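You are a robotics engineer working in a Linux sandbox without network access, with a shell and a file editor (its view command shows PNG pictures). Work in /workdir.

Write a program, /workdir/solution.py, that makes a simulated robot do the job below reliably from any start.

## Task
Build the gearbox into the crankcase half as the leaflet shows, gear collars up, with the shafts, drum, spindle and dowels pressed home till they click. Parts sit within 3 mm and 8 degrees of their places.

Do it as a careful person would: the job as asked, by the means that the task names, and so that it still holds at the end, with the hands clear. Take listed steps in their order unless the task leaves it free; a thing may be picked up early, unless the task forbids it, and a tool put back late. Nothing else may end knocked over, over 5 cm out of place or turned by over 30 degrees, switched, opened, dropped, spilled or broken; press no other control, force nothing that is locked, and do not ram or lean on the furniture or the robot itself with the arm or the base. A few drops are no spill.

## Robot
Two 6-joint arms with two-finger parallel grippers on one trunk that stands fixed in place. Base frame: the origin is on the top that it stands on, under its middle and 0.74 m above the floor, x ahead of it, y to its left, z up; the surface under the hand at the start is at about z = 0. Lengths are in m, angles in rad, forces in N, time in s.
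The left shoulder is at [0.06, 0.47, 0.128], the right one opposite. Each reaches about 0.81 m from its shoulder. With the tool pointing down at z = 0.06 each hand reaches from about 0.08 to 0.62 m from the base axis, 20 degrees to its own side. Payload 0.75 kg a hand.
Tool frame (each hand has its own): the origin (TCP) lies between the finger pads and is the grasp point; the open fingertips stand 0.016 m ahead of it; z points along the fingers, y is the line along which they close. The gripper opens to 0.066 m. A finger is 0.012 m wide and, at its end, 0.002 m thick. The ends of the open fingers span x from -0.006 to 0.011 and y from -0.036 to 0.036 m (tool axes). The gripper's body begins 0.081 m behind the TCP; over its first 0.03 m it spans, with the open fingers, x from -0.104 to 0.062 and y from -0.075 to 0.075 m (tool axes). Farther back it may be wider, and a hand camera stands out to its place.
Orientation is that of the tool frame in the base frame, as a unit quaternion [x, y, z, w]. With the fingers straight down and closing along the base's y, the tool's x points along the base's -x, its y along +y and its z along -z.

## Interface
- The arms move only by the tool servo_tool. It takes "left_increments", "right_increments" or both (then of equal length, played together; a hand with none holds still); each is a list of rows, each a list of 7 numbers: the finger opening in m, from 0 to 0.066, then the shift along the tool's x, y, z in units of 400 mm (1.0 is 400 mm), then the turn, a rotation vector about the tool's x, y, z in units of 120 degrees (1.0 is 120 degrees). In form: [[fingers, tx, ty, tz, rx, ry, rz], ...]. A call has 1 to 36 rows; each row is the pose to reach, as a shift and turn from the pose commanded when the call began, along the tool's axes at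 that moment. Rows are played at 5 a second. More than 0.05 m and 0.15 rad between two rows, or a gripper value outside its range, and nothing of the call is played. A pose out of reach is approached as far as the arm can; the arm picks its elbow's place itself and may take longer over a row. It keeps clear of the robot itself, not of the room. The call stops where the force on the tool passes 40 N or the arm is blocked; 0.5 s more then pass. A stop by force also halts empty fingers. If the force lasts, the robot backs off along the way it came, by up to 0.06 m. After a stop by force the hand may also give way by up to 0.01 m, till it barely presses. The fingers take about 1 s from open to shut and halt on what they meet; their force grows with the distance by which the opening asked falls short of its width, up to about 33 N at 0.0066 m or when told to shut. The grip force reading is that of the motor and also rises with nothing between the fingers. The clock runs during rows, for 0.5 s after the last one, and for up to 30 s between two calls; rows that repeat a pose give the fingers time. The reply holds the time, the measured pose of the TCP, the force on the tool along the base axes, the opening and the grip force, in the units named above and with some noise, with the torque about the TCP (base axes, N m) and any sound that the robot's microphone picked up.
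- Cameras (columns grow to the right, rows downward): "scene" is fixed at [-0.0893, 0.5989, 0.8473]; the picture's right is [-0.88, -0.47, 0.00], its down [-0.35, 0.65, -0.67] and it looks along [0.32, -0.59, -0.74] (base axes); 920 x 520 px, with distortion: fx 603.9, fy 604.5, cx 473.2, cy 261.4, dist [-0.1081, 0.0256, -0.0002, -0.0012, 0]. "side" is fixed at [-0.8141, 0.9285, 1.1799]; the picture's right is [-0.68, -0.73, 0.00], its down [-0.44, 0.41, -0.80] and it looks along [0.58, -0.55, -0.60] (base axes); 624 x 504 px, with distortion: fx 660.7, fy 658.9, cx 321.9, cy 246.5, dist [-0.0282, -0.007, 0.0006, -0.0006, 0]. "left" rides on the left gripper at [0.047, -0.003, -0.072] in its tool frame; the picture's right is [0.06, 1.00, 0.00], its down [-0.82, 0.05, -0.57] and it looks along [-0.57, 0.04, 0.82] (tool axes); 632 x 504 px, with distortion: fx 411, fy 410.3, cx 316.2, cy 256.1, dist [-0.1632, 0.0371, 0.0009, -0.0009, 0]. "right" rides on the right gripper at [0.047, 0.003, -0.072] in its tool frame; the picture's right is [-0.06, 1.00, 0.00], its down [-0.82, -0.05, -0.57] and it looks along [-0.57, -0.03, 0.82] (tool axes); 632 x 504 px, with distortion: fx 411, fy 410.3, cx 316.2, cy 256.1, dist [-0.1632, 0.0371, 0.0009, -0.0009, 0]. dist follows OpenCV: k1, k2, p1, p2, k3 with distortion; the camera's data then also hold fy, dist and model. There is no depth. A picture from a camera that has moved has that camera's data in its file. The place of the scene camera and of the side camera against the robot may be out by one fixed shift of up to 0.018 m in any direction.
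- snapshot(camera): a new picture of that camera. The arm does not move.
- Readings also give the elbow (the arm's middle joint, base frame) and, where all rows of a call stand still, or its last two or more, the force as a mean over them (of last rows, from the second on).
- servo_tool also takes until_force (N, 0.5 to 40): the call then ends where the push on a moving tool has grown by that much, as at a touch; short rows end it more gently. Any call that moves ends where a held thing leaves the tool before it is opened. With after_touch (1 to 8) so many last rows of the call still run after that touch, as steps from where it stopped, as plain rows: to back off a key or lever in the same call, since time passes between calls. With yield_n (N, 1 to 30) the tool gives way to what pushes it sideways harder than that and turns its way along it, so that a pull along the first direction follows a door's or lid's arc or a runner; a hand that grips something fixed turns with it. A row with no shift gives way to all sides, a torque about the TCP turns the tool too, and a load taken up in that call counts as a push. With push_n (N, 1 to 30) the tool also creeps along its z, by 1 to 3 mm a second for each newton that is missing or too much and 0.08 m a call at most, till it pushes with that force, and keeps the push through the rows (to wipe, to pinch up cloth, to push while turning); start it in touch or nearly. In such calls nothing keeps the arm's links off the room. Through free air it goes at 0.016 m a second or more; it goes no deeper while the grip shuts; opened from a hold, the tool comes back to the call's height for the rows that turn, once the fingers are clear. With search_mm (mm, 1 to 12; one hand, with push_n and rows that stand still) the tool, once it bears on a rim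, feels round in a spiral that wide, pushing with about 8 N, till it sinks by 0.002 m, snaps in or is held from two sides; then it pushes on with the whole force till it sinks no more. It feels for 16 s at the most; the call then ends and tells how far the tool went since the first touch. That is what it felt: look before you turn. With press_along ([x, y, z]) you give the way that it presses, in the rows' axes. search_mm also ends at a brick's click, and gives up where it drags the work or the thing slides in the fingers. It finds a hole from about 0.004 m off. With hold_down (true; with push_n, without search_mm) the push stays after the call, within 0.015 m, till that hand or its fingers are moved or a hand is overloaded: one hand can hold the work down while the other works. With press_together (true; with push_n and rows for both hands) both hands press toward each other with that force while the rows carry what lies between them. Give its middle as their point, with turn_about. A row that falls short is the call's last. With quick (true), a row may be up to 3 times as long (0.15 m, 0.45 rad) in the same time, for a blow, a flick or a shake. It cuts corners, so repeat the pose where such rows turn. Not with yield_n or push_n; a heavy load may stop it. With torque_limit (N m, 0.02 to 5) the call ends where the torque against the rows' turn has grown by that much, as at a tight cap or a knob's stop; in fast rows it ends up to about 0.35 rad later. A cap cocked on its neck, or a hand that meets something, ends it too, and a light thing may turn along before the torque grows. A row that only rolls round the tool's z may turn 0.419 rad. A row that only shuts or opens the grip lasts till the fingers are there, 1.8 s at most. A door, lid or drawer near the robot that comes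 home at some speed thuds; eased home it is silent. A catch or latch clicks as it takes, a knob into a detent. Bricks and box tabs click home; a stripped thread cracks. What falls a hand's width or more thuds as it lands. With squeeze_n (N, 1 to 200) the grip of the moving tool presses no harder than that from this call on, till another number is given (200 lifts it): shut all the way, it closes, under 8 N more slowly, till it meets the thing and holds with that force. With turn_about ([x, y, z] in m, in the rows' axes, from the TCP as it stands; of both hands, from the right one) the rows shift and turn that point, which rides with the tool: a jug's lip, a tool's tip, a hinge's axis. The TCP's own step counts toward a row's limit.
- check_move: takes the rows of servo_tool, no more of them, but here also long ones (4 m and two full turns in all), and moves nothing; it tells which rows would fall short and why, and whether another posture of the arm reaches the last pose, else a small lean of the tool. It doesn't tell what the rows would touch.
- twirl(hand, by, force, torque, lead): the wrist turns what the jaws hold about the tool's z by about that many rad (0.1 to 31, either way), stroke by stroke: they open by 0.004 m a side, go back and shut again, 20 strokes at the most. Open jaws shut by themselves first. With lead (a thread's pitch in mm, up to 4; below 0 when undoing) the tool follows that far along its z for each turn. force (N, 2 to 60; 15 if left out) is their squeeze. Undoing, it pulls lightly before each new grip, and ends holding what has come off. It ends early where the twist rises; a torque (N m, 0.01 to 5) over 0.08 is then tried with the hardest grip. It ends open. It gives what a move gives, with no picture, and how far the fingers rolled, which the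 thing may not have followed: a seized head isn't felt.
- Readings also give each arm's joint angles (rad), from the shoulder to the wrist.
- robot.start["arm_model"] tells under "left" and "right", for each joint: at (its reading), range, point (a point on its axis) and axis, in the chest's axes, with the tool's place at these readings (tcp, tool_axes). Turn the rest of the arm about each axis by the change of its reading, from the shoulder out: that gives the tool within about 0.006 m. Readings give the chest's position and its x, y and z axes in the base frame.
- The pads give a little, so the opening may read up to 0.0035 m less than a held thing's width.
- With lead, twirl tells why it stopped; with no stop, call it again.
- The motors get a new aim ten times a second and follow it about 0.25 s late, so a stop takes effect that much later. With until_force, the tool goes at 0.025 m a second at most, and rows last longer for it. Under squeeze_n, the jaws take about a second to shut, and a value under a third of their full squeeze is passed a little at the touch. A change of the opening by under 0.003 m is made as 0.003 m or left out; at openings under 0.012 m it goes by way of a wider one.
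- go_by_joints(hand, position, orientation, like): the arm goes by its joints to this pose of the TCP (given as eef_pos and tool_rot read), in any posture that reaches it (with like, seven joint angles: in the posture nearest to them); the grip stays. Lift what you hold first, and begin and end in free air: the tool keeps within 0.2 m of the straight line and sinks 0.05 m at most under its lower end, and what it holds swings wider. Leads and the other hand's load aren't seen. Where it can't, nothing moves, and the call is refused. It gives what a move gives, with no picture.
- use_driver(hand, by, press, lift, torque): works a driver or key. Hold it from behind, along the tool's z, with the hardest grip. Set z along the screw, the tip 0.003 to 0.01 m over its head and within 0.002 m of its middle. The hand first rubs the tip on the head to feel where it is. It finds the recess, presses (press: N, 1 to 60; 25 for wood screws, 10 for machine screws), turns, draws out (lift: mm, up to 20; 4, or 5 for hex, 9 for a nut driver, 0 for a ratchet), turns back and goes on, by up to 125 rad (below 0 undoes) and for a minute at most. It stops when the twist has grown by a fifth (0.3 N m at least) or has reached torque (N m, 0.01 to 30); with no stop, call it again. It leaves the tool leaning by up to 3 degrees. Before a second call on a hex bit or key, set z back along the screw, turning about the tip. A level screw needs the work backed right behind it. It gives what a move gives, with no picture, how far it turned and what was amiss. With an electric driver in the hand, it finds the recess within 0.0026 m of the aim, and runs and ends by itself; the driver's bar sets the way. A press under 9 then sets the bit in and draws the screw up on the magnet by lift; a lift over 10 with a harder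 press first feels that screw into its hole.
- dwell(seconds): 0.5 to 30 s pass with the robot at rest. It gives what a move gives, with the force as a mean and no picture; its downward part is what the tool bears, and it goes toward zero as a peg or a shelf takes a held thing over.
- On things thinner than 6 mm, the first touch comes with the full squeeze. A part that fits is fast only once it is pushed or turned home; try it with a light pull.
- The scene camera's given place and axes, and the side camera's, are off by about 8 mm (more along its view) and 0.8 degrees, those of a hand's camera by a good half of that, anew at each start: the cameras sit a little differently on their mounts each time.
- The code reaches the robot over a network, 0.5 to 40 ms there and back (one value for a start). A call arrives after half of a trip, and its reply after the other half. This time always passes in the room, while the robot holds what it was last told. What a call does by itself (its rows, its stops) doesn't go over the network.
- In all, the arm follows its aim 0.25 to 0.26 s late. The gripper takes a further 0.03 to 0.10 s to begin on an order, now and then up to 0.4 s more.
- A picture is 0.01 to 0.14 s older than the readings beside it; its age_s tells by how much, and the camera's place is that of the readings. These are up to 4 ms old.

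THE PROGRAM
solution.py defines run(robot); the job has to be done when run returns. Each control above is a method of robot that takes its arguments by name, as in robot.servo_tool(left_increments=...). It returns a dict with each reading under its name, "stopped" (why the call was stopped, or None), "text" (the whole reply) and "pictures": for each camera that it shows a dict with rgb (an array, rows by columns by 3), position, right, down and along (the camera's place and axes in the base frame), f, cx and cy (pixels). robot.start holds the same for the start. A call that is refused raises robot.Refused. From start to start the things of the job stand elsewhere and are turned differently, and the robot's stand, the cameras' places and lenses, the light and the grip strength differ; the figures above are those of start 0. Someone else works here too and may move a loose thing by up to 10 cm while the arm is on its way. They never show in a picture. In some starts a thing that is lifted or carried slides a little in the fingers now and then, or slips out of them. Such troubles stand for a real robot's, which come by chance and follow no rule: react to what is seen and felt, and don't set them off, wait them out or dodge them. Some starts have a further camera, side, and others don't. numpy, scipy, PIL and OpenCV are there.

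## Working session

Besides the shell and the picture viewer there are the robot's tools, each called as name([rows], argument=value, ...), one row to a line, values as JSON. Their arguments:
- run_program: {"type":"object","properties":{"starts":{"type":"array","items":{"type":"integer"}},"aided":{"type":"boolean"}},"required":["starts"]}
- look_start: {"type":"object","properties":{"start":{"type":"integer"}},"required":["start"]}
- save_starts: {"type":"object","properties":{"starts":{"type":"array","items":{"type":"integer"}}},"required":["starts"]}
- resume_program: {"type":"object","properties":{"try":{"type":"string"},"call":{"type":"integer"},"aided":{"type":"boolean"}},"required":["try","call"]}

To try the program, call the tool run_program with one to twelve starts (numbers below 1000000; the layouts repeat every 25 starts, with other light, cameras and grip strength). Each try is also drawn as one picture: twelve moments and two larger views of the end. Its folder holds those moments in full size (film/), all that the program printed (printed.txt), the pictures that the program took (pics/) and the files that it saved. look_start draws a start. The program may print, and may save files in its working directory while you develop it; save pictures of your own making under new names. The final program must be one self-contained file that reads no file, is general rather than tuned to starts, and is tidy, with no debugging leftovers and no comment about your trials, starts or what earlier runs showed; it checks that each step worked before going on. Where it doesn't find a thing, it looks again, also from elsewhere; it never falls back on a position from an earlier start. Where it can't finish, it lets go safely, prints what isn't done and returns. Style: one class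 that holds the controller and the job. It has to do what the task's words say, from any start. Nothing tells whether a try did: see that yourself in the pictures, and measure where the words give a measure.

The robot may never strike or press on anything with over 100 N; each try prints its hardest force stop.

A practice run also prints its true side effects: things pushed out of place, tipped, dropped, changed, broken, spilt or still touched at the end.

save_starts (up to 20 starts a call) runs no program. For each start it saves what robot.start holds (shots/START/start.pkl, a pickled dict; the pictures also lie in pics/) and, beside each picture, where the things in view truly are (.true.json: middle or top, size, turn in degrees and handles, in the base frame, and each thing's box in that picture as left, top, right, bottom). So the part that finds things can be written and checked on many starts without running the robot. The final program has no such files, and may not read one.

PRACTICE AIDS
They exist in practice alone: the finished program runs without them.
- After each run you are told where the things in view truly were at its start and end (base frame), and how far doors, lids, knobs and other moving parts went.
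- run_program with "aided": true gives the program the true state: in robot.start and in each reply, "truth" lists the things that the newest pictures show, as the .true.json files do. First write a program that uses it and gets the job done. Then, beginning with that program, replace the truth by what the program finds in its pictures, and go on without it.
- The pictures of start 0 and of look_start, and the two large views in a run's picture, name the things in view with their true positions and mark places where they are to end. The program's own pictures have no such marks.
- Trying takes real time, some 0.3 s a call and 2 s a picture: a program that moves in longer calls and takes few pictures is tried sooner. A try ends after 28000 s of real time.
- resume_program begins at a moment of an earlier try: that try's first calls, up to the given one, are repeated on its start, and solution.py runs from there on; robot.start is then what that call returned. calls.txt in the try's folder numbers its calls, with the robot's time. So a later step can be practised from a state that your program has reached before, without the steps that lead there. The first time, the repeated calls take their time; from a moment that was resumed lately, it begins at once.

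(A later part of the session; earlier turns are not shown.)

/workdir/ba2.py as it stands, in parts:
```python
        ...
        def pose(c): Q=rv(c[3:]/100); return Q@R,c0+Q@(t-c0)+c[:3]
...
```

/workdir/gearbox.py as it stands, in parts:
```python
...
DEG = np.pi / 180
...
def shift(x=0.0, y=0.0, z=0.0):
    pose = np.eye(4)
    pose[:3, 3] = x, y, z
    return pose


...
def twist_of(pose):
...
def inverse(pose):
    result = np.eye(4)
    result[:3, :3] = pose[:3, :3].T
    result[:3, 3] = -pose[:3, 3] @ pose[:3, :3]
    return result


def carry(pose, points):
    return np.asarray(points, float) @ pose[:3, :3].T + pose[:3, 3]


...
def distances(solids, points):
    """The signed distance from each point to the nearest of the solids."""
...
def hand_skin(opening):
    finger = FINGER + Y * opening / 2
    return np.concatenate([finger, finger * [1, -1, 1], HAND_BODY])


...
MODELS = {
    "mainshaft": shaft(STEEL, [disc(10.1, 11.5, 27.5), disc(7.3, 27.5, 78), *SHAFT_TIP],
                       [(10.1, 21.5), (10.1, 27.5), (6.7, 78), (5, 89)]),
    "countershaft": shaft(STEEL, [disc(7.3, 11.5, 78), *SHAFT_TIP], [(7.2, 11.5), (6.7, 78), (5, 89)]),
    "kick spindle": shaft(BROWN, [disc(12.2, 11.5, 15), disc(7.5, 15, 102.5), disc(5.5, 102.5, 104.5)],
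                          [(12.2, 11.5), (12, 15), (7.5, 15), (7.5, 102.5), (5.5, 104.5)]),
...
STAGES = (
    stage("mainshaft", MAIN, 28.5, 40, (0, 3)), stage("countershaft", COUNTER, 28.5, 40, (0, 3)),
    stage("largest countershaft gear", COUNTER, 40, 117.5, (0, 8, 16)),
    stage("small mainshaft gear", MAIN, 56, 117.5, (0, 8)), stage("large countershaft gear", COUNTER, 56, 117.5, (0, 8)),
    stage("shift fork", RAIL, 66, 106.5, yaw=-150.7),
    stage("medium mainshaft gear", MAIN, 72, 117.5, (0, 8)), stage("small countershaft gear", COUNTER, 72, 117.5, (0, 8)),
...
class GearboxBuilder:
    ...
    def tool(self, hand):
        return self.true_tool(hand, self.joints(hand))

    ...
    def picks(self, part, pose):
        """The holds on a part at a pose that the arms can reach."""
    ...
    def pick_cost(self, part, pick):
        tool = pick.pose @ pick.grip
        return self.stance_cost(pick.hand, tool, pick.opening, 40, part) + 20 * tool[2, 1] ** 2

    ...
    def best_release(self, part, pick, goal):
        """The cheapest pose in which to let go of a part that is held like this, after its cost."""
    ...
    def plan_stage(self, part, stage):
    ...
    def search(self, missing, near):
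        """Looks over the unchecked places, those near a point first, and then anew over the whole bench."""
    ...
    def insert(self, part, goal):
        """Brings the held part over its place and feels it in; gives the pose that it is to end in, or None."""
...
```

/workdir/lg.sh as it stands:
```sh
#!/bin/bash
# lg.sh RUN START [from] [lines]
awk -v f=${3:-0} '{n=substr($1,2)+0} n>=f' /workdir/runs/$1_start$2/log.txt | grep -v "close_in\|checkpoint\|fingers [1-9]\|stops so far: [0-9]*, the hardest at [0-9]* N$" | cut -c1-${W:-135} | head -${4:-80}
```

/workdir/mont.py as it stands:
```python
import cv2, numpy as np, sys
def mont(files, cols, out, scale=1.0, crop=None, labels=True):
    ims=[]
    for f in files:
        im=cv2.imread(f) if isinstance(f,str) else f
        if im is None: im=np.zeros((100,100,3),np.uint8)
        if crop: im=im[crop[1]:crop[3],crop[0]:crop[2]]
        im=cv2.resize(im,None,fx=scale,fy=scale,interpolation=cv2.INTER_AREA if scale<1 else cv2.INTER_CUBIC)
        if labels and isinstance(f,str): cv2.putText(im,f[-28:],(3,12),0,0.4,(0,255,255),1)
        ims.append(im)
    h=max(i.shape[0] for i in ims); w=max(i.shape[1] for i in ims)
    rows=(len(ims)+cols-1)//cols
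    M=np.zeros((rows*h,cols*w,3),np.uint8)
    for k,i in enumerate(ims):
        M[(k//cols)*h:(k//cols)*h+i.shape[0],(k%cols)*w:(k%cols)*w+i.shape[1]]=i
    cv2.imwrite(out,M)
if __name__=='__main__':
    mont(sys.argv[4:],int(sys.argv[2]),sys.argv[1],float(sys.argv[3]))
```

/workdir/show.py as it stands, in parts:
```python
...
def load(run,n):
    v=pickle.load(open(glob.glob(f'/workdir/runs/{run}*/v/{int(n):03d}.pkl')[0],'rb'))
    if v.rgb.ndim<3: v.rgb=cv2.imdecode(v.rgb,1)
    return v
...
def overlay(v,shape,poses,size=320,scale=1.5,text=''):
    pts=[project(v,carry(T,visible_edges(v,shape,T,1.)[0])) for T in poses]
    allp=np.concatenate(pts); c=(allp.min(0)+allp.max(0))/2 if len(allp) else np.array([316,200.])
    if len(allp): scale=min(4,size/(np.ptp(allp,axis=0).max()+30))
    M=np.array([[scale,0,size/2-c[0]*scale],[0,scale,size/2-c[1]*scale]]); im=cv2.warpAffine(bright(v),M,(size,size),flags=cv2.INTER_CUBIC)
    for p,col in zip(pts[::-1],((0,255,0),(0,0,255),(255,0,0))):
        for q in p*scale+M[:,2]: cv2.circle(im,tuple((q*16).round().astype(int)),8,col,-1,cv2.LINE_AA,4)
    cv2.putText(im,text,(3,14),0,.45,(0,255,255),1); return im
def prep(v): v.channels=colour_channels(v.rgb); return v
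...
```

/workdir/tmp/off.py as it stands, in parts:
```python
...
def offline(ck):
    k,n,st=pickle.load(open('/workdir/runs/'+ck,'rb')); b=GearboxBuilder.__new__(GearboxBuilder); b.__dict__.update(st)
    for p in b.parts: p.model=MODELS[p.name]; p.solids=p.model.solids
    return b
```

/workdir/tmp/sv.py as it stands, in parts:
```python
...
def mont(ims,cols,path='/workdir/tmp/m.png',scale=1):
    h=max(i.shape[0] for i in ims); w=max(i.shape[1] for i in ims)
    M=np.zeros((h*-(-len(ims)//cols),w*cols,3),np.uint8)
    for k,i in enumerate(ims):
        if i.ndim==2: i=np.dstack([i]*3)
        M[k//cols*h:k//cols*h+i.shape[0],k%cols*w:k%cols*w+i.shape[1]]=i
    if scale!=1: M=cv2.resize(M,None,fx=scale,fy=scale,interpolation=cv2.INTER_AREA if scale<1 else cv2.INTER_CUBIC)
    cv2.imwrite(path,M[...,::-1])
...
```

```bash
cd /workdir; cat show.py tmp/off.py tmp/big.py; W=170 ./lg.sh 039 12 266 400 | grep -v "lean \|drift\|held moved\|look_down" | head -40
```

```text
"""Dev: montage of saved views. usage: show.py run n n n..."""
import sys,glob,pickle
from gearbox import *
from mont import mont
def load(run,n):
    v=pickle.load(open(glob.glob(f'/workdir/runs/{run}*/v/{int(n):03d}.pkl')[0],'rb'))
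    if v.rgb.ndim<3: v.rgb=cv2.imdecode(v.rgb,1)
    return v
def bright(v): return (255*(v.rgb[...,::-1]/255.)**.75).astype(np.uint8).copy()
def overlay(v,shape,poses,size=320,scale=1.5,text=''):
    pts=[project(v,carry(T,visible_edges(v,shape,T,1.)[0])) for T in poses]
    allp=np.concatenate(pts); c=(allp.min(0)+allp.max(0))/2 if len(allp) else np.array([316,200.])
    if len(allp): scale=min(4,size/(np.ptp(allp,axis=0).max()+30))
    M=np.array([[scale,0,size/2-c[0]*scale],[0,scale,size/2-c[1]*scale]]); im=cv2.warpAffine(bright(v),M,(size,size),flags=cv2.INTER_CUBIC)
    for p,col in zip(pts[::-1],((0,255,0),(0,0,255),(255,0,0))):
        for q in p*scale+M[:,2]: cv2.circle(im,tuple((q*16).round().astype(int)),8,col,-1,cv2.LINE_AA,4)
    cv2.putText(im,text,(3,14),0,.45,(0,255,255),1); return im
def prep(v): v.channels=colour_channels(v.rgb); return v
if __name__=='__main__':
    ims=[]
    for n in sys.argv[2:]:
        v=load(sys.argv[1],n); im=bright(v); cv2.putText(im,f'{n} {v.tag}',(3,14),0,.5,(0,255,255),1); ims.append(im)
    mont(ims,3,'/workdir/tmp/m.png')
import sys,pickle,glob,time; sys.path.insert(0,'/workdir')
from gearbox import *
import numpy as np; np.set_printoptions(precision=1,suppress=True,linewidth=170)
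def hl(T):
    h=np.arctan2(-T[0,1],T[1,1]); return round(h/DEG),round(np.arctan2(T[0,2]*np.cos(h)+T[1,2]*np.sin(h),-T[2,2])/DEG)
def offline(ck):
    k,n,st=pickle.load(open('/workdir/runs/'+ck,'rb')); b=GearboxBuilder.__new__(GearboxBuilder); b.__dict__.update(st)
    for p in b.parts: p.model=MODELS[p.name]; p.solids=p.model.solids
    return b
"""zoomed overlays around a height of the part. usage: big.py run:n:z:scale ..."""
import sys; sys.path.insert(0,'/workdir')
from show import *
ims=[]
for a in sys.argv[1:]:
    run,n,z,sc=a.split(':'); z=float(z); sc=float(sc)
    v=prep(load(run,n)); sh=MODELS[v.name]; T=v.fitted
    T,found=fit_part([v],sh,T,freedoms(T,T,(.7,.7,.7),(.7,.7,0)))
    c=project(v,carry(T,Z*z)); size=600
    M=np.array([[sc,0,size/2-c[0]*sc],[0,sc,size/2-c[1]*sc]]); im=cv2.warpAffine(bright(v),M,(size,size),flags=cv2.INTER_CUBIC)
    p=project(v,carry(T,visible_edges(v,sh,T,1.)[0]))
    for q in p*sc+M[:,2]: cv2.circle(im,tuple((q*16).round().astype(int)),16,(0,255,0),-1,cv2.LINE_AA,4)
    d=np.linalg.norm(carry(T,Z*z)-v.camera[:3,3])
    cv2.putText(im,f'{a} {v.name} {sc*v.focal[0]/d:.1f}px/mm f{found:.2f}',(3,14),0,.5,(0,255,255),1); ims.append(im)
mont(ims,2,'/workdir/tmp/m.png')
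[267 275s]    TAP from [3.  1.3 3.3] to [4.3 0.1 0.5] q2 1.11
[283 287s]    TAP from [3.9 0.6 7.4] to [ 5.1 -0.8  8. ] q2 1.16
[299 298s]    TAP from [2.4 1.3 3.4] to [3.1 1.  0.4] q2 1.13
[315 311s]    TAP from [ 7.4 11.8 -0.3] to [ 6.9  5.  -0.2] q2 1.13
[327 321s]    TAP from [ 0.6 -0.3  3.9] to [ 1.4 -1.7  1.5] q2 1.92
[331 325s]    lower 4 to 49.0 got 60.1
[335 328s] plan countershaft [433.8 196.   49.5] cost 8.7 left (10, 40) to [ 331.  -138.    28.4] 1s
[337 329s]    rest moved [0. 0. 0.] rot [-0.  0.  0.] tilt 0.0 found 0.03  MISSING
[339 331s] FORGET countershaft
[341 337s] plan countershaft [381.6 196.7   7.3] cost 8.5 left (1, 45) to [ 331.  -138.    28.4] 1s
[343 341s]    rest moved [-0.2  1.6 -0.5] rot [-1.7 -0.  -1.7] tilt 90.0 found 0.54  
[345 342s]    rest moved [-0.9  1.1 -0. ] rot [-0.6 -0.  -0.6] tilt 90.0 found 0.43  
[349 345s]    fingers 0 -> 13.9 tool moved [-0.  -0.2 -0.7]
[359 357s]    TAP from [-0.5  0.1  3.2] to [-0.7 -2.3  2.1] q2 1.17
[362 360s]    lower 2 to 31.0 got 33.0
[366 364s]    seat moved [ 0.1  0.1 -0.2] rot [-0.4 -0.7 -0.5] tilt 1.0 found 0.35  drop 4.9 -> up 2.5
[375 375s]    TAP from [ 0.  -0.1  4.8] to [-0.5 -0.3 -0.4] q2 1.55
[385 382s]    TAP from [-0.1  0.2  5.1] to [-0.7 -0.7 -0.6] q2 1.56
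[389 394s] plan countershaft [ 331.1 -133.    74.7] cost 2.7 right (60, 20) to [ 331.  -138.    28.4] 10s
[391 400s]    rest moved [0. 0. 0.] rot [0. 0. 0.] tilt 5.5 found 0.24  MISSING
[393 401s] FORGET countershaft
[645 877s]    <servo_tool> stopped in row 12 (left hand): the force on the tool passed its limit at 40 N (the readings are from after the stop); the commanded pose is now
[648 887s] STAGE 1 countershaft FAILED
```

View /workdir/runs/039_start12/film.png

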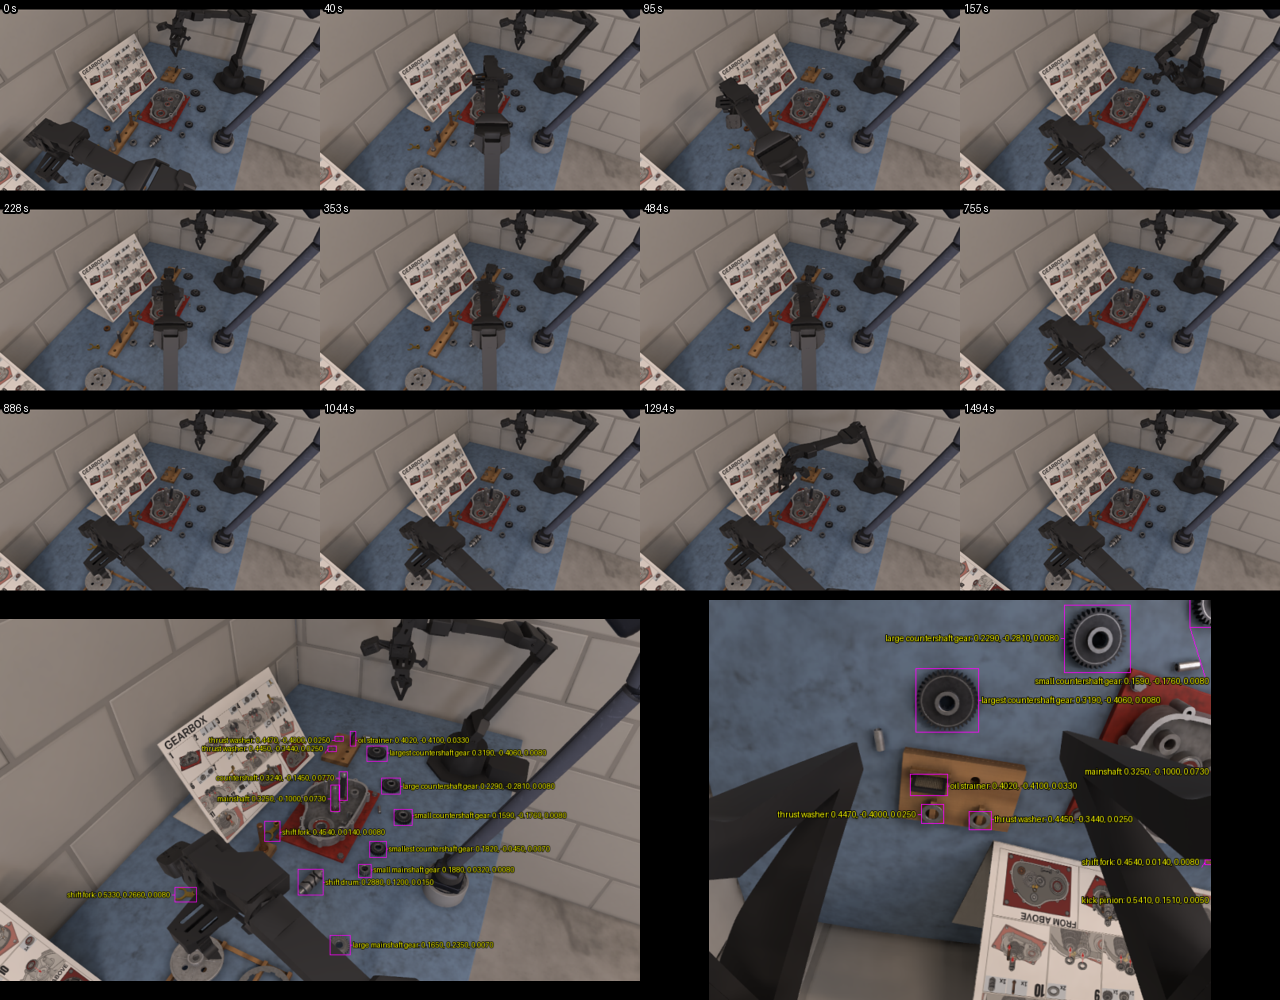

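```bash
cd /workdir; cat > tmp/a1.py <<'EOF'
from tmp.off import *
from show import *
b=offline('039_start12/ck01.pkl')
for n in (133,149):
    v=load('039_start12',n); print(hl(v.tool),v.tool[:3,3])
    for dz in (10,15,26):
        pts=carry(shift(z=-dz)@v.tool,hand_skin(14)); ms=b.parts[0]
        d=distances(ms.solids,carry(inverse(ms.pose),pts)); i=d.argmin(); print(dz,d.min(),hand_skin(14)[i],carry(inverse(ms.pose),pts[i]))
part=b.parts[1]; 
goal=Record(pose=b.case@shift(0,-40,28.5),drops=(0,3),spins=36,entry=40,above=112,known={})
b.reading={}
res=[]
for p in b.picks(part,part.pose):
    c=b.pick_cost(part,p)
    if c<np.inf:
        r=b.best_release(part,p,goal); res.append((c+r[0],c,r[0],p.hand,hl(p.pose@p.grip),r[1] is not None and hl(r[1]@p.grip)))
res.sort(key=lambda r:r[0])
for r in res[:8]: print(np.round(r[:3],1),r[3:])
p=b.plan_stage(part,STAGES[1]); print(p.cost)
EOF
python -m tmp.a1; python show.py 039_start12 133 149
```

```text
(-80, 39) [ 331.1 -135.3  110.6]
10 -0.88441753 [ 22.4  11.9 -32. ] [ 0.4  5.8 83.1]
15 -0.13019562 [ 22.4  11.9 -32. ] [ 0.4  5.8 78.1]
26 -1.4844179 [ 22.4  11.9 -32. ] [ 0.4  5.8 67.1]
(-81, 39) [ 325.3 -137.7  116.6]
10 -0.140419 [ 22.4  11.9 -32. ] [ 0.6 -0.1 88.9]
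15 -1.140419 [ 22.4  11.9 -32. ] [ 0.6 -0.1 83.9]
26 -5.140419 [ 22.4  11.9 -32. ] [ 0.6 -0.1 72.9]
[8.3 1.5 6.8] ('left', (10, 40), (-80, 40))
[8.3 1.5 6.8] ('left', (20, 40), (-80, 40))
[8.4 1.6 6.8] ('left', (0, 40), (-80, 40))
[8.4 1.6 6.8] ('left', (-90, 40), (-80, 40))
[8.4 1.6 6.8] ('left', (-100, 40), (-80, 40))
[8.4 1.6 6.8] ('left', (-80, 40), (-80, 40))
[8.4 1.6 6.8] ('left', (-110, 40), (-80, 40))
[8.4 1.6 6.8] ('left', (-70, 40), (-80, 40))
8.328869688400188
```

View /workdir/tmp/m.png

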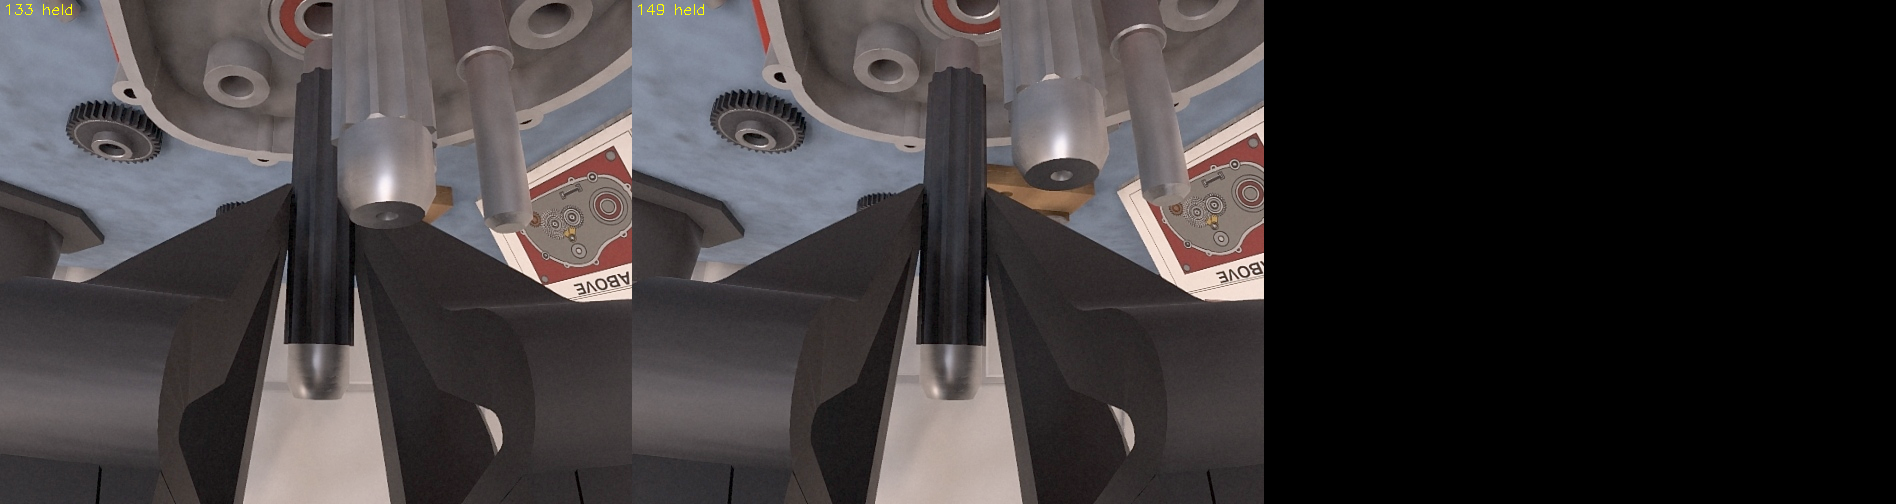

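```bash
cd /workdir; W=130 ./lg.sh 039 12 351 32; echo; grep -n "plan shift fork\|plan kick pin\|SLIPPED\|plan case" runs/039_start1[014]/log.txt | cut -c1-150
```

```text
[351 347s]    held moved [ 0.  -0.1  8.9] rot [-0.  -6.3 -0. ] tilt 95.7 found 0.54  w 13.9
[353 352s]    held moved [ 0.1 -0.1  0.4] rot [ 0.   0.2 -0. ] tilt 0.7 found 0.53  w 13.9
[355 354s]    held moved [ 1.4  8.5 -0.7] rot [ 0.6 -6.3  0.8] tilt 6.2 found 0.62  w 13.9
[355 354s]    drift [-0.2  0.4 -0.4] 0.56
[359 357s]    TAP from [-0.5  0.1  3.2] to [-0.7 -2.3  2.1] q2 1.17
[360 358s]      lean 4 [-0.1 -0.3 -6.5] F [-3.  5.  1.]
[362 360s]      lean 7 [-0.  -1.  -6.7] F [-5. 10.  8.]
[362 360s]    lower 2 to 31.0 got 33.0
[366 364s]    drift [ 0.   0.3 -0.3] 0.58
[366 364s]    seat moved [ 0.1  0.1 -0.2] rot [-0.4 -0.7 -0.5] tilt 1.0 found 0.35  drop 4.9 -> up 2.5
[371 372s]    drift [ 0.3 -0.3 -0. ] 0.66
[375 375s]    TAP from [ 0.  -0.1  4.8] to [-0.5 -0.3 -0.4] q2 1.55
[376 376s]      lean 6 [-1.8 -2.1 -5.4] F [1. 1. 4.]
[377 377s]      lean 12 [ -3.1  -1.3 -11.4] F [1. 3. 9.]
[381 379s]    drift [ 0.5 -0.4  0. ] 0.65
[385 382s]    TAP from [-0.1  0.2  5.1] to [-0.7 -0.7 -0.6] q2 1.56
[386 382s]      lean 6 [-2.1 -2.1 -6.6] F [-0. -0.  3.]
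[387 383s]      lean 12 [ -4.1  -1.4 -12.3] F [ 2.  5. 11.]
[389 394s] plan countershaft [ 331.1 -133.    74.7] cost 2.7 right (60, 20) to [ 331.  -138.    28.4] 10s
[391 400s]    rest moved [0. 0. 0.] rot [0. 0. 0.] tilt 5.5 found 0.24  MISSING
[393 401s] FORGET countershaft
[395 403s] look_down 332.0 -134.0 250 right missing ['countershaft']
[397 408s] look_down 298.0 -216.0 250 right missing ['countershaft']
[399 413s] look_down 426.0 -100.0 250 right missing ['countershaft']
[403 422s] look_down 408.0 94.0 250 left missing ['countershaft']
[405 426s] look_down 524.0 228.0 250 left missing ['countershaft']
[407 432s] look_down 324.0 -18.0 250 left missing ['countershaft']
[409 438s] look_down 502.0 104.0 250 left missing ['countershaft']
[413 444s] look_down 694.0 -332.0 250 right missing ['countershaft']
[417 450s] look_down 622.0 488.0 250 left missing ['countershaft']
[420 455s] look_down 174.0 -518.0 250 right missing ['countershaft']
[424 460s] look_down 722.0 272.0 250 left missing ['countershaft']

runs/039_start10/log.txt:99:[247 271s] plan shift fork [113.1  83.3   8. ] cost 7.9 right (-50, -40) to [419.2 -20.5  65.9] 0s
runs/039_start10/log.txt:155:[345 379s] plan shift fork [278.3 161.4   8. ] cost 5.7 left (-160, 20) to [419.2 -20.5  81.9] 1s
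runs/039_start10/log.txt:180:[394 431s] SLIPPED large mainshaft gear width 0.0 at [ 270.5 -165.7  157.8]
runs/039_start10/log.txt:291:[572 649s] SLIPPED shift drum width 0.0 at [240.1 266.6 152.3]
runs/039_start10/log.txt:321:[618 767s] plan kick pinion [210.  408.4   5. ] cost 14.0 left (20, -20) to [200. 180.   0.] 8s
runs/039_start10/log.txt:331:[643 791s] plan kick pinion [200. 180.   5.] cost 11.6 right (110, 30) to [360.1 -78.5  44.9] 4s
runs/039_start10/log.txt:375:[724 873s] plan case dowel [ 590.2 -386.7    5. ] cost 9.4 right (-2, 35) to [333.1  71.2  44.9] 4s
runs/039_start10/log.txt:414:[819 976s] plan case dowel [333.1  71.2  56.9] cost 17.0 left (70, -60) to [240.  -8.   5.] 15s
runs/039_start11/log.txt:106:[248 277s] plan shift fork [ 43.9 239.9   8. ] cost 12.3 left (180, 40) to [147.2  -4.7   0. ] 1s
runs/039_start11/log.txt:117:[272 298s] plan shift fork [160. -20.   8.] cost 7.2 right (-150, 30) to [355.8 -69.9  65.9] 0s
runs/039_start11/log.txt:176:[381 416s] plan shift fork [166.8  79.    8. ] cost 5.5 right (120, 30) to [355.8 -69.9  81.9] 1s
runs/039_start11/log.txt:337:[650 743s] plan kick pinion [357.5 126.7   5. ] cost 8.6 right (70, 30) to [ 296.3 -127.5   44.9] 5s
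runs/039_start11/log.txt:376:[722 823s] plan case dowel [ 256.1 -244.6    5. ] cost 9.8 right (116, 50) to [270.4  22.3  44.9] 5s
runs/039_start11/log.txt:399:[763 884s] plan case dowel [270.4  22.3  56.9] cost 14.4 left (80, -60) to [314.  169.6   5. ] 16s
runs/039_start11/log.txt:409:[786 909s] plan case dowel [320. 180.   5.] cost 6.7 left (-120, 40) to [270.4  22.3  44.9] 4s
runs/039_start11/log.txt:438:[843 973s] plan case dowel [ 281.5 -357.7    5. ] cost 6.9 right (105, 45) to [ 371.9 -143.9   44.9] 10s
runs/039_start14/log.txt:99:[242 275s] plan shift fork [ 55.7 158.2   8. ] cost 13.5 left (-170, 40) to [124.3  80.5   0. ] 2s
runs/039_start14/log.txt:110:[268 295s] plan shift fork [120. 100.   8.] cost 9.4 left (140, 30) to [360.8 -68.5  66. ] 0s
runs/039_start14/log.txt:165:[368 404s] plan shift fork [196.1  22.    8. ] cost 5.2 right (130, 10) to [360.8 -68.5  82. ] 1s
runs/039_start14/log.txt:182:[398 436s] plan shift fork [343.5 -58.6  95.2] cost 5.4 right (0, 10) to [360.8 -68.5  82. ] 3s
runs/039_start14/log.txt:345:[621 699s] plan kick pinion [160.3 194.3   5. ] cost 18.5 right (120, 40) to [ 301.6 -126.6   45. ] 9s
runs/039_start14/log.txt:436:[688 779s] plan case dowel [ 316.2 -434.     5. ] cost 9.1 right (-90, 50) to [274.7  23.1  45. ] 6s
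runs/039_start14/log.txt:518:[748 851s] plan case dowel [274.7  23.1  57. ] cost 14.7 left (90, -60) to [280. 168.   5.] 15s
runs/039_start14/log.txt:548:[772 880s] plan case dowel [280. 180.   5.] cost 7.2 left (-90, 30) to [274.7  23.1  45. ] 6s
runs/039_start14/log.txt:603:[811 948s] plan case dowel [445.5 -12.2  12.1] cost 20.2 left (-107, 25) to [151.8 108.7   4.9] 29s
runs/039_start14/log.txt:623:[826 985s] plan case dowel [479.4 -30.    5. ] cost 11.6 right (63, 20) to [ 314.6 -270.7    4.9] 16s
runs/039_start14/log.txt:654:[851 1018s] plan case dowel [ 320.  -260.     4.9] cost 7.4 right (63, 45) to [ 377.4 -142.4   45. ] 8s
runs/039_start14/log.txt:778:[939 1114s] plan case dowel [ 377.4 -142.4   57. ] cost 14.9 right (-100, -60) to [ 314.  -249.6    5. ] 14s
runs/039_start14/log.txt:808:[963 1141s] plan case dowel [ 320. -260.    5.] cost 6.9 right (120, 40) to [ 377.4 -142.4   45. ] 8s
```

```bash
cd /workdir; W=130 ./lg.sh 039 10 724 60 | grep -v "drift"; echo; grep -n "plan shift drum" runs/039_start14/log.txt
```

```text
[724 869s] STAGE 16 oil strainer done
[724 873s] plan case dowel [ 590.2 -386.7    5. ] cost 9.4 right (-2, 35) to [333.1  71.2  44.9] 4s
[726 877s]    rest moved [ 1.  -0.6  0.6] rot [ 1.4 -0.   1.9] tilt 90.0 found 0.75  
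[728 878s]    rest moved [0.1 0.  0.1] rot [0.1 0.  0.1] tilt 90.0 found 0.77  
[737 882s]    fingers 0 -> 8.5 tool moved [ 1.4 -5.  -0.1]
[739 884s]    held moved [0. 0. 0.] rot [-0. -0. -0.] tilt 89.5 found 0.12  w 8.5
[742 891s]    held moved [0. 0. 0.] rot [-0. -0.  0.] tilt 0.5 found 0.15  w 8.5
[744 892s]    held moved [0. 0. 0.] rot [0. 0. 0.] tilt 0.3 found 0.17  w 8.5
[748 897s]    TAP from [-0.   0.4  2.8] to [1.6 1.5 2.6] q2 1.62
[749 898s]      lean 4 [1.8 2.2 1.2] F [-1. -2.  5.]
[750 899s]      lean 6 [2.1 2.8 1.3] F [-2. -6.  8.]
[751 900s]      lean 8 [2.7 3.5 1.4] F [-2. -5. 10.]
[755 902s]    held moved [0. 0. 0.] rot [-0.  0. -0.] tilt 0.7 found 0.14  w 8.5
[759 907s]    TAP from [-0.  -0.5  3.5] to [-0.2 -0.4  1. ] q2 1.64
[760 908s]      lean 4 [-0.1 -0.4  1. ] F [ 1. -2.  6.]
[761 909s]      lean 6 [-0.1 -0.4  1. ] F [1. 0. 9.]
[762 909s]      lean 8 [-0.1 -0.6  1. ] F [ 1.  2. 11.]
[766 912s]    held moved [0. 0. 0.] rot [-0.  0. -0.] tilt 0.4 found 0.18  w 8.5
[775 920s]    TAP from [-0.1  0.6  4.7] to [0.7 1.6 1.6] q2 1.62
[776 921s]      lean 4 [0.8 2.8 1.3] F [-1. -2.  7.]
[777 922s]      lean 6 [1.2 3.2 1.1] F [-1. -5. 10.]
[778 923s]      lean 8 [1.5 3.8 1. ] F [-3. -9. 13.]
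[782 926s]    held moved [-12.9 -11.   -2.9] rot [-0.   2.9 -0. ] tilt 3.1 found 0.51  w 8.5
[785 931s]    TAP from [-0.5 -0.3  3.7] to [0.7 1.4 1.1] q2 1.57
[786 932s]      lean 4 [-0.3  1.1 -7. ] F [-2. -3.  2.]
[786 932s]    lower 0 to 50.0 got 49.0
[790 936s]    seat moved [0.  0.3 0.1] rot [-0.6  4.  -1. ] tilt 4.2 found 0.27  drop 3.0 -> up 0.1
[802 949s]    TAP from [ 0.1 -0.2  3.8] to [1.9 1.6 3.5] q2 1.14
[803 950s]      lean 6 [ 0.4 -0.6 -7.9] F [0. 2. 3.]
[815 958s]    TAP from [-0.4 -0.5  3.1] to [1.1 1.7 2.2] q2 1.12
[816 959s]      lean 6 [  1.4  -0.5 -10.3] F [-2. -3.  1.]
[819 976s] plan case dowel [333.1  71.2  56.9] cost 17.0 left (70, -60) to [240.  -8.   5.] 15s
[822 984s]    rest moved [ 2.   2.8 -0.3] rot [ 0. -0. -0.] tilt 180.0 found 0.29  
[824 986s]    rest moved [0. 0. 0.] rot [0. 0. 0.] tilt 180.0 found 0.24  MISSING
[826 987s] FORGET case dowel
[828 989s] look_down 336.0 74.0 250 left missing ['case dowel']
[830 991s] look_down 270.0 148.0 250 left missing ['case dowel']
[832 993s] look_down 436.0 54.0 250 left missing ['case dowel']
[835 998s] look_down 376.0 -130.0 250 right missing ['case dowel']
[837 1000s] look_down 344.0 -36.0 250 right missing ['case dowel']
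[840 1003s] look_down 304.0 330.0 250 left missing ['case dowel']
[843 1006s] look_down 178.0 -116.0 250 right missing ['case dowel']
[846 1010s] look_down 156.0 328.0 250 left missing ['case dowel']
[848 1012s] look_down 614.0 476.0 250 left missing ['case dowel']
[850 1014s] look_down 452.0 516.0 250 left missing ['case dowel']
[853 1019s] look_down 34.0 -330.0 250 right missing ['case dowel']
[857 1023s] look_down 718.0 276.0 250 left missing ['case dowel']
[862 1029s] look_down 718.0 -312.0 250 right missing ['case dowel']
[866 1034s] look_down 24.0 354.0 250 left missing ['case dowel']
[869 1037s] look_down 278.0 -290.0 250 right missing ['case dowel']
[872 1040s] look_down 10.0 88.0 250 left missing ['case dowel']
[874 1042s] look_down 278.0 534.0 250 left missing ['case dowel']
[877 1047s] look_down 172.0 -516.0 250 right missing ['case dowel']

298:[580 637s] plan shift drum [240.8 299.5  15. ] cost 11.3 left (35, 35) to [388.1 -68.4  28.5] 4s
```

```bash
cd /workdir; cat > ov.py <<'EOF'
"""Dev: overlays (red expected, green fitted). usage: ov.py run n n n..."""
from show import *
ims=[]
for n in sys.argv[2:]:
    v=prep(load(sys.argv[1],n)); ims.append(overlay(v,MODELS[v.name],[v.expect,v.fitted],400,text=f'{n} {v.tag} {v.name}'))
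mont(ims,4,'/workdir/tmp/m.png')
EOF
python ov.py 039_start10 728 739 744 782 790 822 824; ls runs/039_start10/pics | tail -150 | head -40 | tr '\n' ' '
```

```text
632_left.json 632_left.png 641_left.json 641_left.png 643_left.json 643_left.png 645_left.json 645_left.png 656_left.json 656_left.png 675_left.json 675_left.png 677_left.json 677_left.png 683_left.json 683_left.png 685_left.json 685_left.png 702_right.json 702_right.png 704_right.json 704_right.png 712_right.json 712_right.png 714_right.json 714_right.png 716_right.json 716_right.png 738_right.json 738_right.png 742_right.json 742_right.png 744_right.json 744_right.png 750_right.json 750_right.png 752_right.json 752_right.png 754_right.json 754_right.png 
```

View /workdir/tmp/m.png

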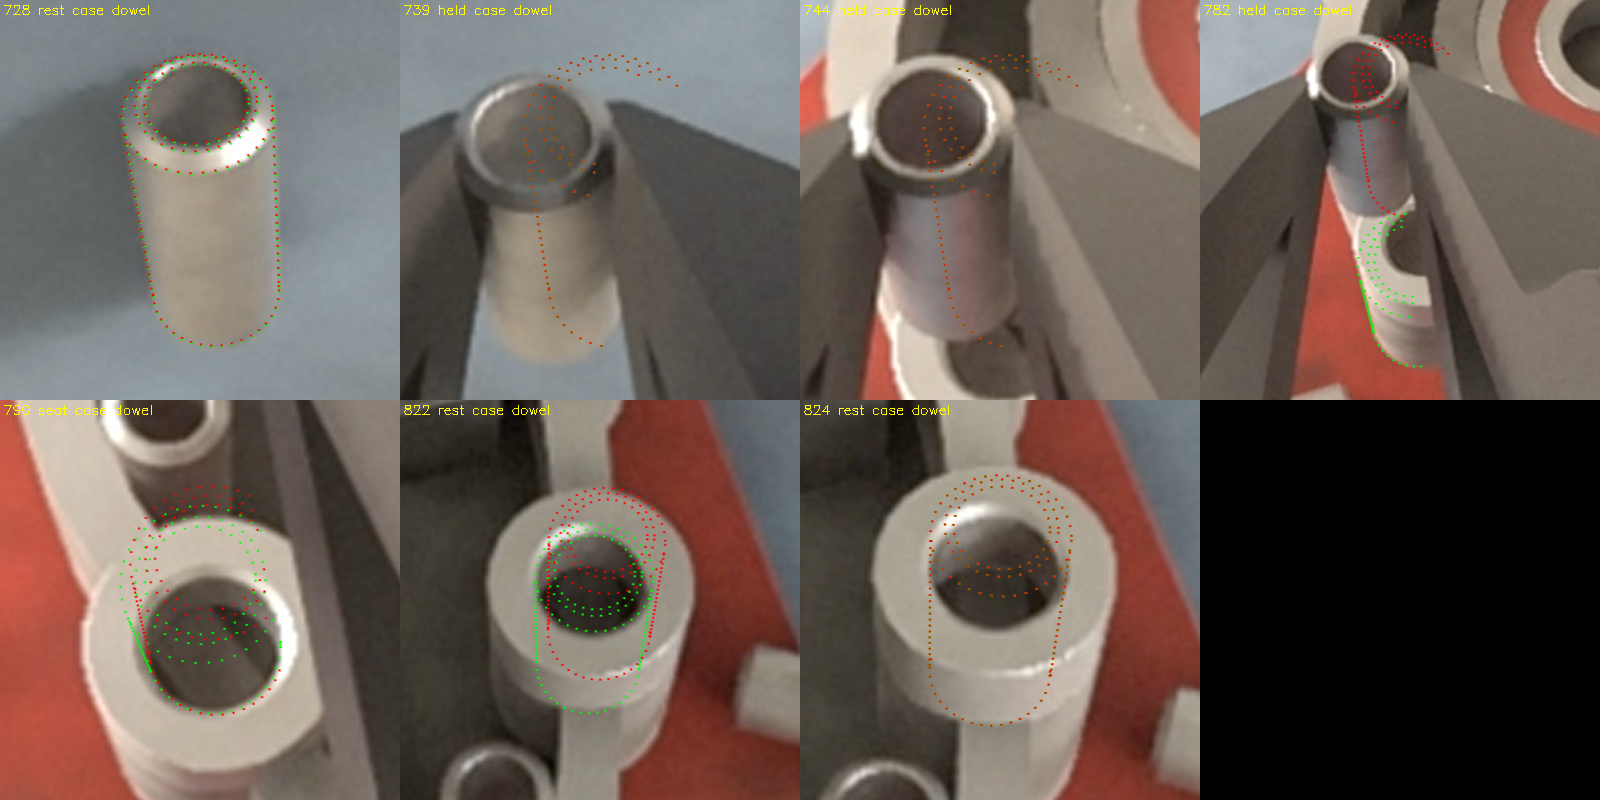

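```bash
cd /workdir; grep -h -B3 "SLIPPED" runs/03*/log.txt runs/02[5-9]*/log.txt | grep "SLIPPED" | cut -c1-110; grep -h "fingers 0 -> [1-9]" runs/039*/log.txt | awk '{print $0}' | grep -o "moved.*" | tr -d '[]' | awk '{d=sqrt($2*$2+$3*$3); if(d>1.5) print d, $0}' | tr '\n' ';' ; echo; W=125 ./lg.sh 039 14 592 32 | grep -v drift
```

```text
[241 305s] SLIPPED case dowel width 0.0 at [358.4 271.5  69.2]
[394 431s] SLIPPED large mainshaft gear width 0.0 at [ 270.5 -165.7  157.8]
[572 649s] SLIPPED shift drum width 0.0 at [240.1 266.6 152.3]
2.46982 moved  0.9  2.3 -0.2;6.69104 moved -1.1  6.6 -0.2;5.1923 moved  1.4 -5.  -0.1;2.33452 moved 0.4 2.3 0. ;2.12132 moved  2.1 -0.3 -0.3;
[592 648s]    fingers 0 -> 29.2 tool moved [-0.2 -0.4  0.3]
[594 650s]    held moved [1.  1.  0.1] rot [0.  0.1 0.1] tilt 89.7 found 0.65  w 29.2
[595 652s]    <servo_tool> stopped in row 12 (left hand): the force on the tool passed its limit at 51 N (the readings are fr
[596 653s]    held moved [-0.1 -0.1 -0.1] rot [0.  0.1 0. ] tilt 45.3 found 0.67  w 29.2
[597 654s]    <servo_tool> stopped in row 7 (left hand): the force on the tool passed its limit at 40 N (the readings are fro
[598 656s]    held moved [-0.1 -0.   0. ] rot [-0.  0. -0.] tilt 42.3 found 0.66  w 29.2
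[599 661s]    <servo_tool> stopped in row 5 (left hand): the force on the tool passed its limit at 44 N (the readings are fro
[600 662s]    <servo_tool> stopped in row 5 (left hand): the force on the tool passed its limit at 45 N (the readings are fro
[600 662s]    TAP from [-104.9  175.6  -27.6] to [-105.6  177.5  -24.9] q2 1.33
[601 663s]      lean 4 [-105.5  177.4  -25.2] F [ 2. -1. 11.]
[606 674s]    held moved [0.1 0.2 0.2] rot [-0.  -0.1 -0. ] tilt 0.3 found 0.61  w 29.2
[611 680s]    TAP from [-0.1  0.1  2.4] to [ 0.9 -0.7  2.2] q2 0.87
[612 681s]      lean 4 [-0.4  0.2 -4.6] F [-3.  2.  1.]
[613 682s]      lean 7 [ -0.4   0.  -11.2] F [-0. -1.  5.]
[613 682s]    lower 0 to 28.4 got 28.7
[615 684s]      lean 6 [ -0.1   0.1 -11.1] F [-7.  7.  6.]
[616 686s]      lean 12 [ -0.1  -0.2 -11.6] F [ 0.  1. 14.]
[617 687s]      lean 17 [ -0.1   0.8 -12.5] F [-2.  3. 21.]
[621 690s] STAGE 14 shift drum done
[621 699s] plan kick pinion [160.3 194.3   5. ] cost 18.5 right (120, 40) to [ 301.6 -126.6   45. ] 9s
[624 706s]    rest moved [0.9 0.8 2.3] rot [0.3 0.  0.3] tilt 0.0 found 0.67  
[626 708s]    rest moved [ 0.4 -0.9  0.4] rot [-0.   0.  -0.1] tilt 0.0 found 0.67  
[633 711s]    fingers 0 -> 27.8 tool moved [0.7 0.2 0.8]
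[635 713s]    held moved [ 0.8  1.  -0.1] rot [ 0.3 -0.4  0.3] tilt 0.1 found 0.66  w 27.8
[637 717s]    held moved [ 0.4  0.7 -0.5] rot [0.1 0.7 0.2] tilt 0.6 found 0.63  w 27.8
[639 719s]    held moved [ 0.2  0.5 -0.2] rot [ 0.  -0.1  0. ] tilt 0.5 found 0.63  w 27.8
[643 724s]    TAP from [ 0.6 -0.1  4.1] to [-0.6 -0.2 -1.8] q2 2.14
[644 726s]      lean 2 [-0.7 -1.2 -4.8] F [-0. -1.  0.]
[645 727s]      lean 4 [-0.6 -1.3 -9.1] F [1. 2. 3.]
```

```bash
cd /workdir; python - <<'EOF'
import re,glob
for f in sorted(glob.glob('runs/039*/log.txt')):
    out=[]
    for l in open(f):
        m=re.search(r'\] plan (.*?) \[',l)
        if m: name=''.join(w[0]+w[-1] if i==0 else w[0] for i,w in enumerate(m.group(1).split()))
        m=re.search(r'\[(\d+) .*seat moved.*found (\S+) +drop (\S+) -> (.*)',l)
        if m: out.append(f'{name}@{m.group(1)} f{m.group(2)} d{float(m.group(3)):.0f} {m.group(4)}')
    print(f[9:16],' | '.join(out))
EOF
```

```text
start10 ltcg@168 f0.55 d1 up 0.6 | slmg@204 f0.28 d0 up 0.7 | lecg@246 f0.54 d0 up 0.4 | stf@275 f0.65 d1 up -0.1 | mmmg@307 f0.30 d1 up 0.7 | slcg@344 f0.55 d0 up 0.3 | stf@375 f0.37 d0 up 0.4 | lemg@424 f0.40 d0 up -0.2 | stcg@453 f0.49 d1 up 0.3 | ttw@485 f0.47 d4 up -0.4 | ttw@514 f0.59 d4 up 0.0 | kkp@682 f0.48 d1 up 0.4 | ols@723 f0.42 d0 up -0.3 | ced@790 f0.27 d3 up 0.1
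start11 ltcg@165 f0.56 d51 up 0.6 | slmg@209 f0.27 d1 up -0.2 | lecg@247 f0.52 d1 up 0.6 | stf@303 f0.44 d1 up 0.2 | mmmg@348 f0.28 d0 up -0.2 | slcg@380 f0.53 d0 up 0.4 | stf@411 f0.45 d0 up 0.4 | lemg@440 f0.58 d0 up -0.9 | stcg@472 f0.49 d0 up 0.5 | ttw@498 f0.56 d4 up -0.1 | ttw@525 f0.65 d4 up 0.1 | kkp@688 f0.43 d1 up 0.0 | ols@721 f0.45 d1 up -0.1 | ced@747 f0.47 d2 up 0.4 | ced@826 f0.53 d3 up 1.0 | ced@870 f0.52 d4 up 0.4
start12 ct@366 f0.35 d5 up 2.5
start14 ltcg@163 f0.57 d1 up 0.5 | slmg@205 f0.26 d1 up -0.3 | lecg@241 f0.54 d0 up 0.5 | stf@297 f0.45 d0 up 0.5 | mmmg@331 f0.31 d1 up 0.3 | slcg@367 f0.54 d0 up 0.4 | stf@397 f0.52 d4 up 4.5 | stf@428 f0.45 d0 up -0.1 | lemg@458 f0.54 d0 up -1.0 | stcg@488 f0.51 d0 up 0.3 | ttw@516 f0.52 d2 up -0.0 | ttw@550 f0.58 d5 up 0.3 | kkp@661 f0.44 d2 up 0.1 | ols@687 f0.40 d6 up -0.1 | ced@714 f0.58 d4 up 0.0 | ced@799 f0.50 d2 up 1.1 | ced@924 f0.44 d4 up -0.1 | ced@996 f0.43 d3 up 0.4
```

```bash
cd /workdir; cat > slides.py <<'EOF'
import sys,glob; sys.path.insert(0,'/workdir')
from show import *
np.set_printoptions(precision=1,suppress=True)
for r in sys.argv[1:]:
  for d in sorted(glob.glob(f'runs/{r}*')):
    last=None; out=[]
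    for f in sorted(glob.glob(d+'/v/*.pkl'),key=lambda f:int(f.split('/')[-1][:-4])):
        v=pickle.load(open(f,'rb'))
        if v.tag!='held': last=None; continue
        pads=v.tool@shift(z=10); t=twist_of(inverse(pads)@v.fitted@inverse(v.expect)@pads)
        if np.linalg.norm(t[:3])>2.5 or np.linalg.norm(t[3:])>4*DEG: out.append(f"{v.name.split()[-1]}@{v.n}{'*' if last is None else ''} x{t[0]:.1f} z{t[2]:.1f} r{t[4]/DEG:.0f}")
        last=v
    print(d[5:],' | '.join(out[:14]),len(out))
EOF
python slides.py 039 033
```

```text
039_start10 gear@222* x0.6 z-2.2 r1 | gear@224 x-1.2 z2.4 r-1 | gear@393* x-1.2 z0.6 r11 | spindle@526* x2.1 z10.3 r13 | spindle@528 x2.6 z2.0 r-4 | dowel@782 x-12.7 z-12.8 r3 6
039_start11 gear@187 x0.9 z-0.2 r6 | fork@259* x0.8 z3.0 r-5 | spindle@557 x-0.0 z0.0 r5 | spindle@572 x-0.1 z0.3 r6 | dowel@805 x-0.5 z-0.4 r-7 | dowel@815 x0.6 z0.2 r6 6
039_start12 countershaft@351* x-1.2 z-1.6 r-6 | countershaft@355 x-1.6 z-0.9 r-6 2
039_start14 gear@138* x-1.9 z0.4 r-0 | fork@409* x0.9 z-0.7 r-5 | fork@411 x-0.5 z0.4 r4 | dowel@840* x2.0 z-0.2 r-1 4
033_start1  0
033_start2 countershaft@263 x1.1 z2.2 r-4 | gear@378 x1.8 z5.6 r2 | gear@475* x2.3 z2.2 r-2 | fork@585 x-0.2 z0.3 r-3 | gear@646 x1.5 z2.2 r3 | fork@1669* x2.0 z-5.7 r3 6
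033_start3 gear@276 x2.8 z1.9 r1 1
033_start4  0
033_start5 strainer@978* x1.9 z2.6 r-3 1
033_start6 spindle@927 x0.6 z2.5 r4 | strainer@1239* x-1.3 z3.0 r0 | dowel@1520 x0.0 z-0.7 r-7 | dowel@1548 x-0.1 z-0.3 r-5 | dowel@1557 x-0.1 z-0.2 r-4 | dowel@1611 x0.2 z-0.7 r-4 | dowel@1663 x0.1 z-0.5 r-5 | dowel@1682 x0.0 z-0.2 r-4 | dowel@1767 x1.3 z0.5 r5 | dowel@1804 x0.3 z-0.5 r-4 | dowel@1831 x0.4 z-0.5 r-6 | dowel@1839 x0.5 z-0.7 r-8 | dowel@1849 x0.5 z-0.6 r-6 | dowel@1859 x0.4 z-0.3 r-6 19
033_start8 drum@1077 x-0.0 z1.1 r5 | drum@2140 x-11.6 z-4.6 r12 | drum@2915 x-1.2 z2.3 r1 3
033_start9 mainshaft@171* x3.4 z1.6 r3 | mainshaft@202 x1.2 z2.2 r-8 | mainshaft@338* x0.6 z-5.8 r-18 | mainshaft@341 x-0.9 z2.6 r-1 | fork@986* x-2.1 z1.4 r-1 | spindle@1545* x7.1 z12.5 r2 | strainer@2629 x3.4 z-7.6 r-15 | dowel@2898 x0.1 z-0.3 r-4 | dowel@3004 x0.2 z-0.7 r-4 | dowel@3023 x0.2 z-0.5 r-4 | dowel@3042 x0.1 z-0.3 r-4 | dowel@3163 x0.5 z0.2 r4 | dowel@3191 x0.3 z-0.8 r-5 | dowel@3274 x0.2 z-0.3 r-5 15
```

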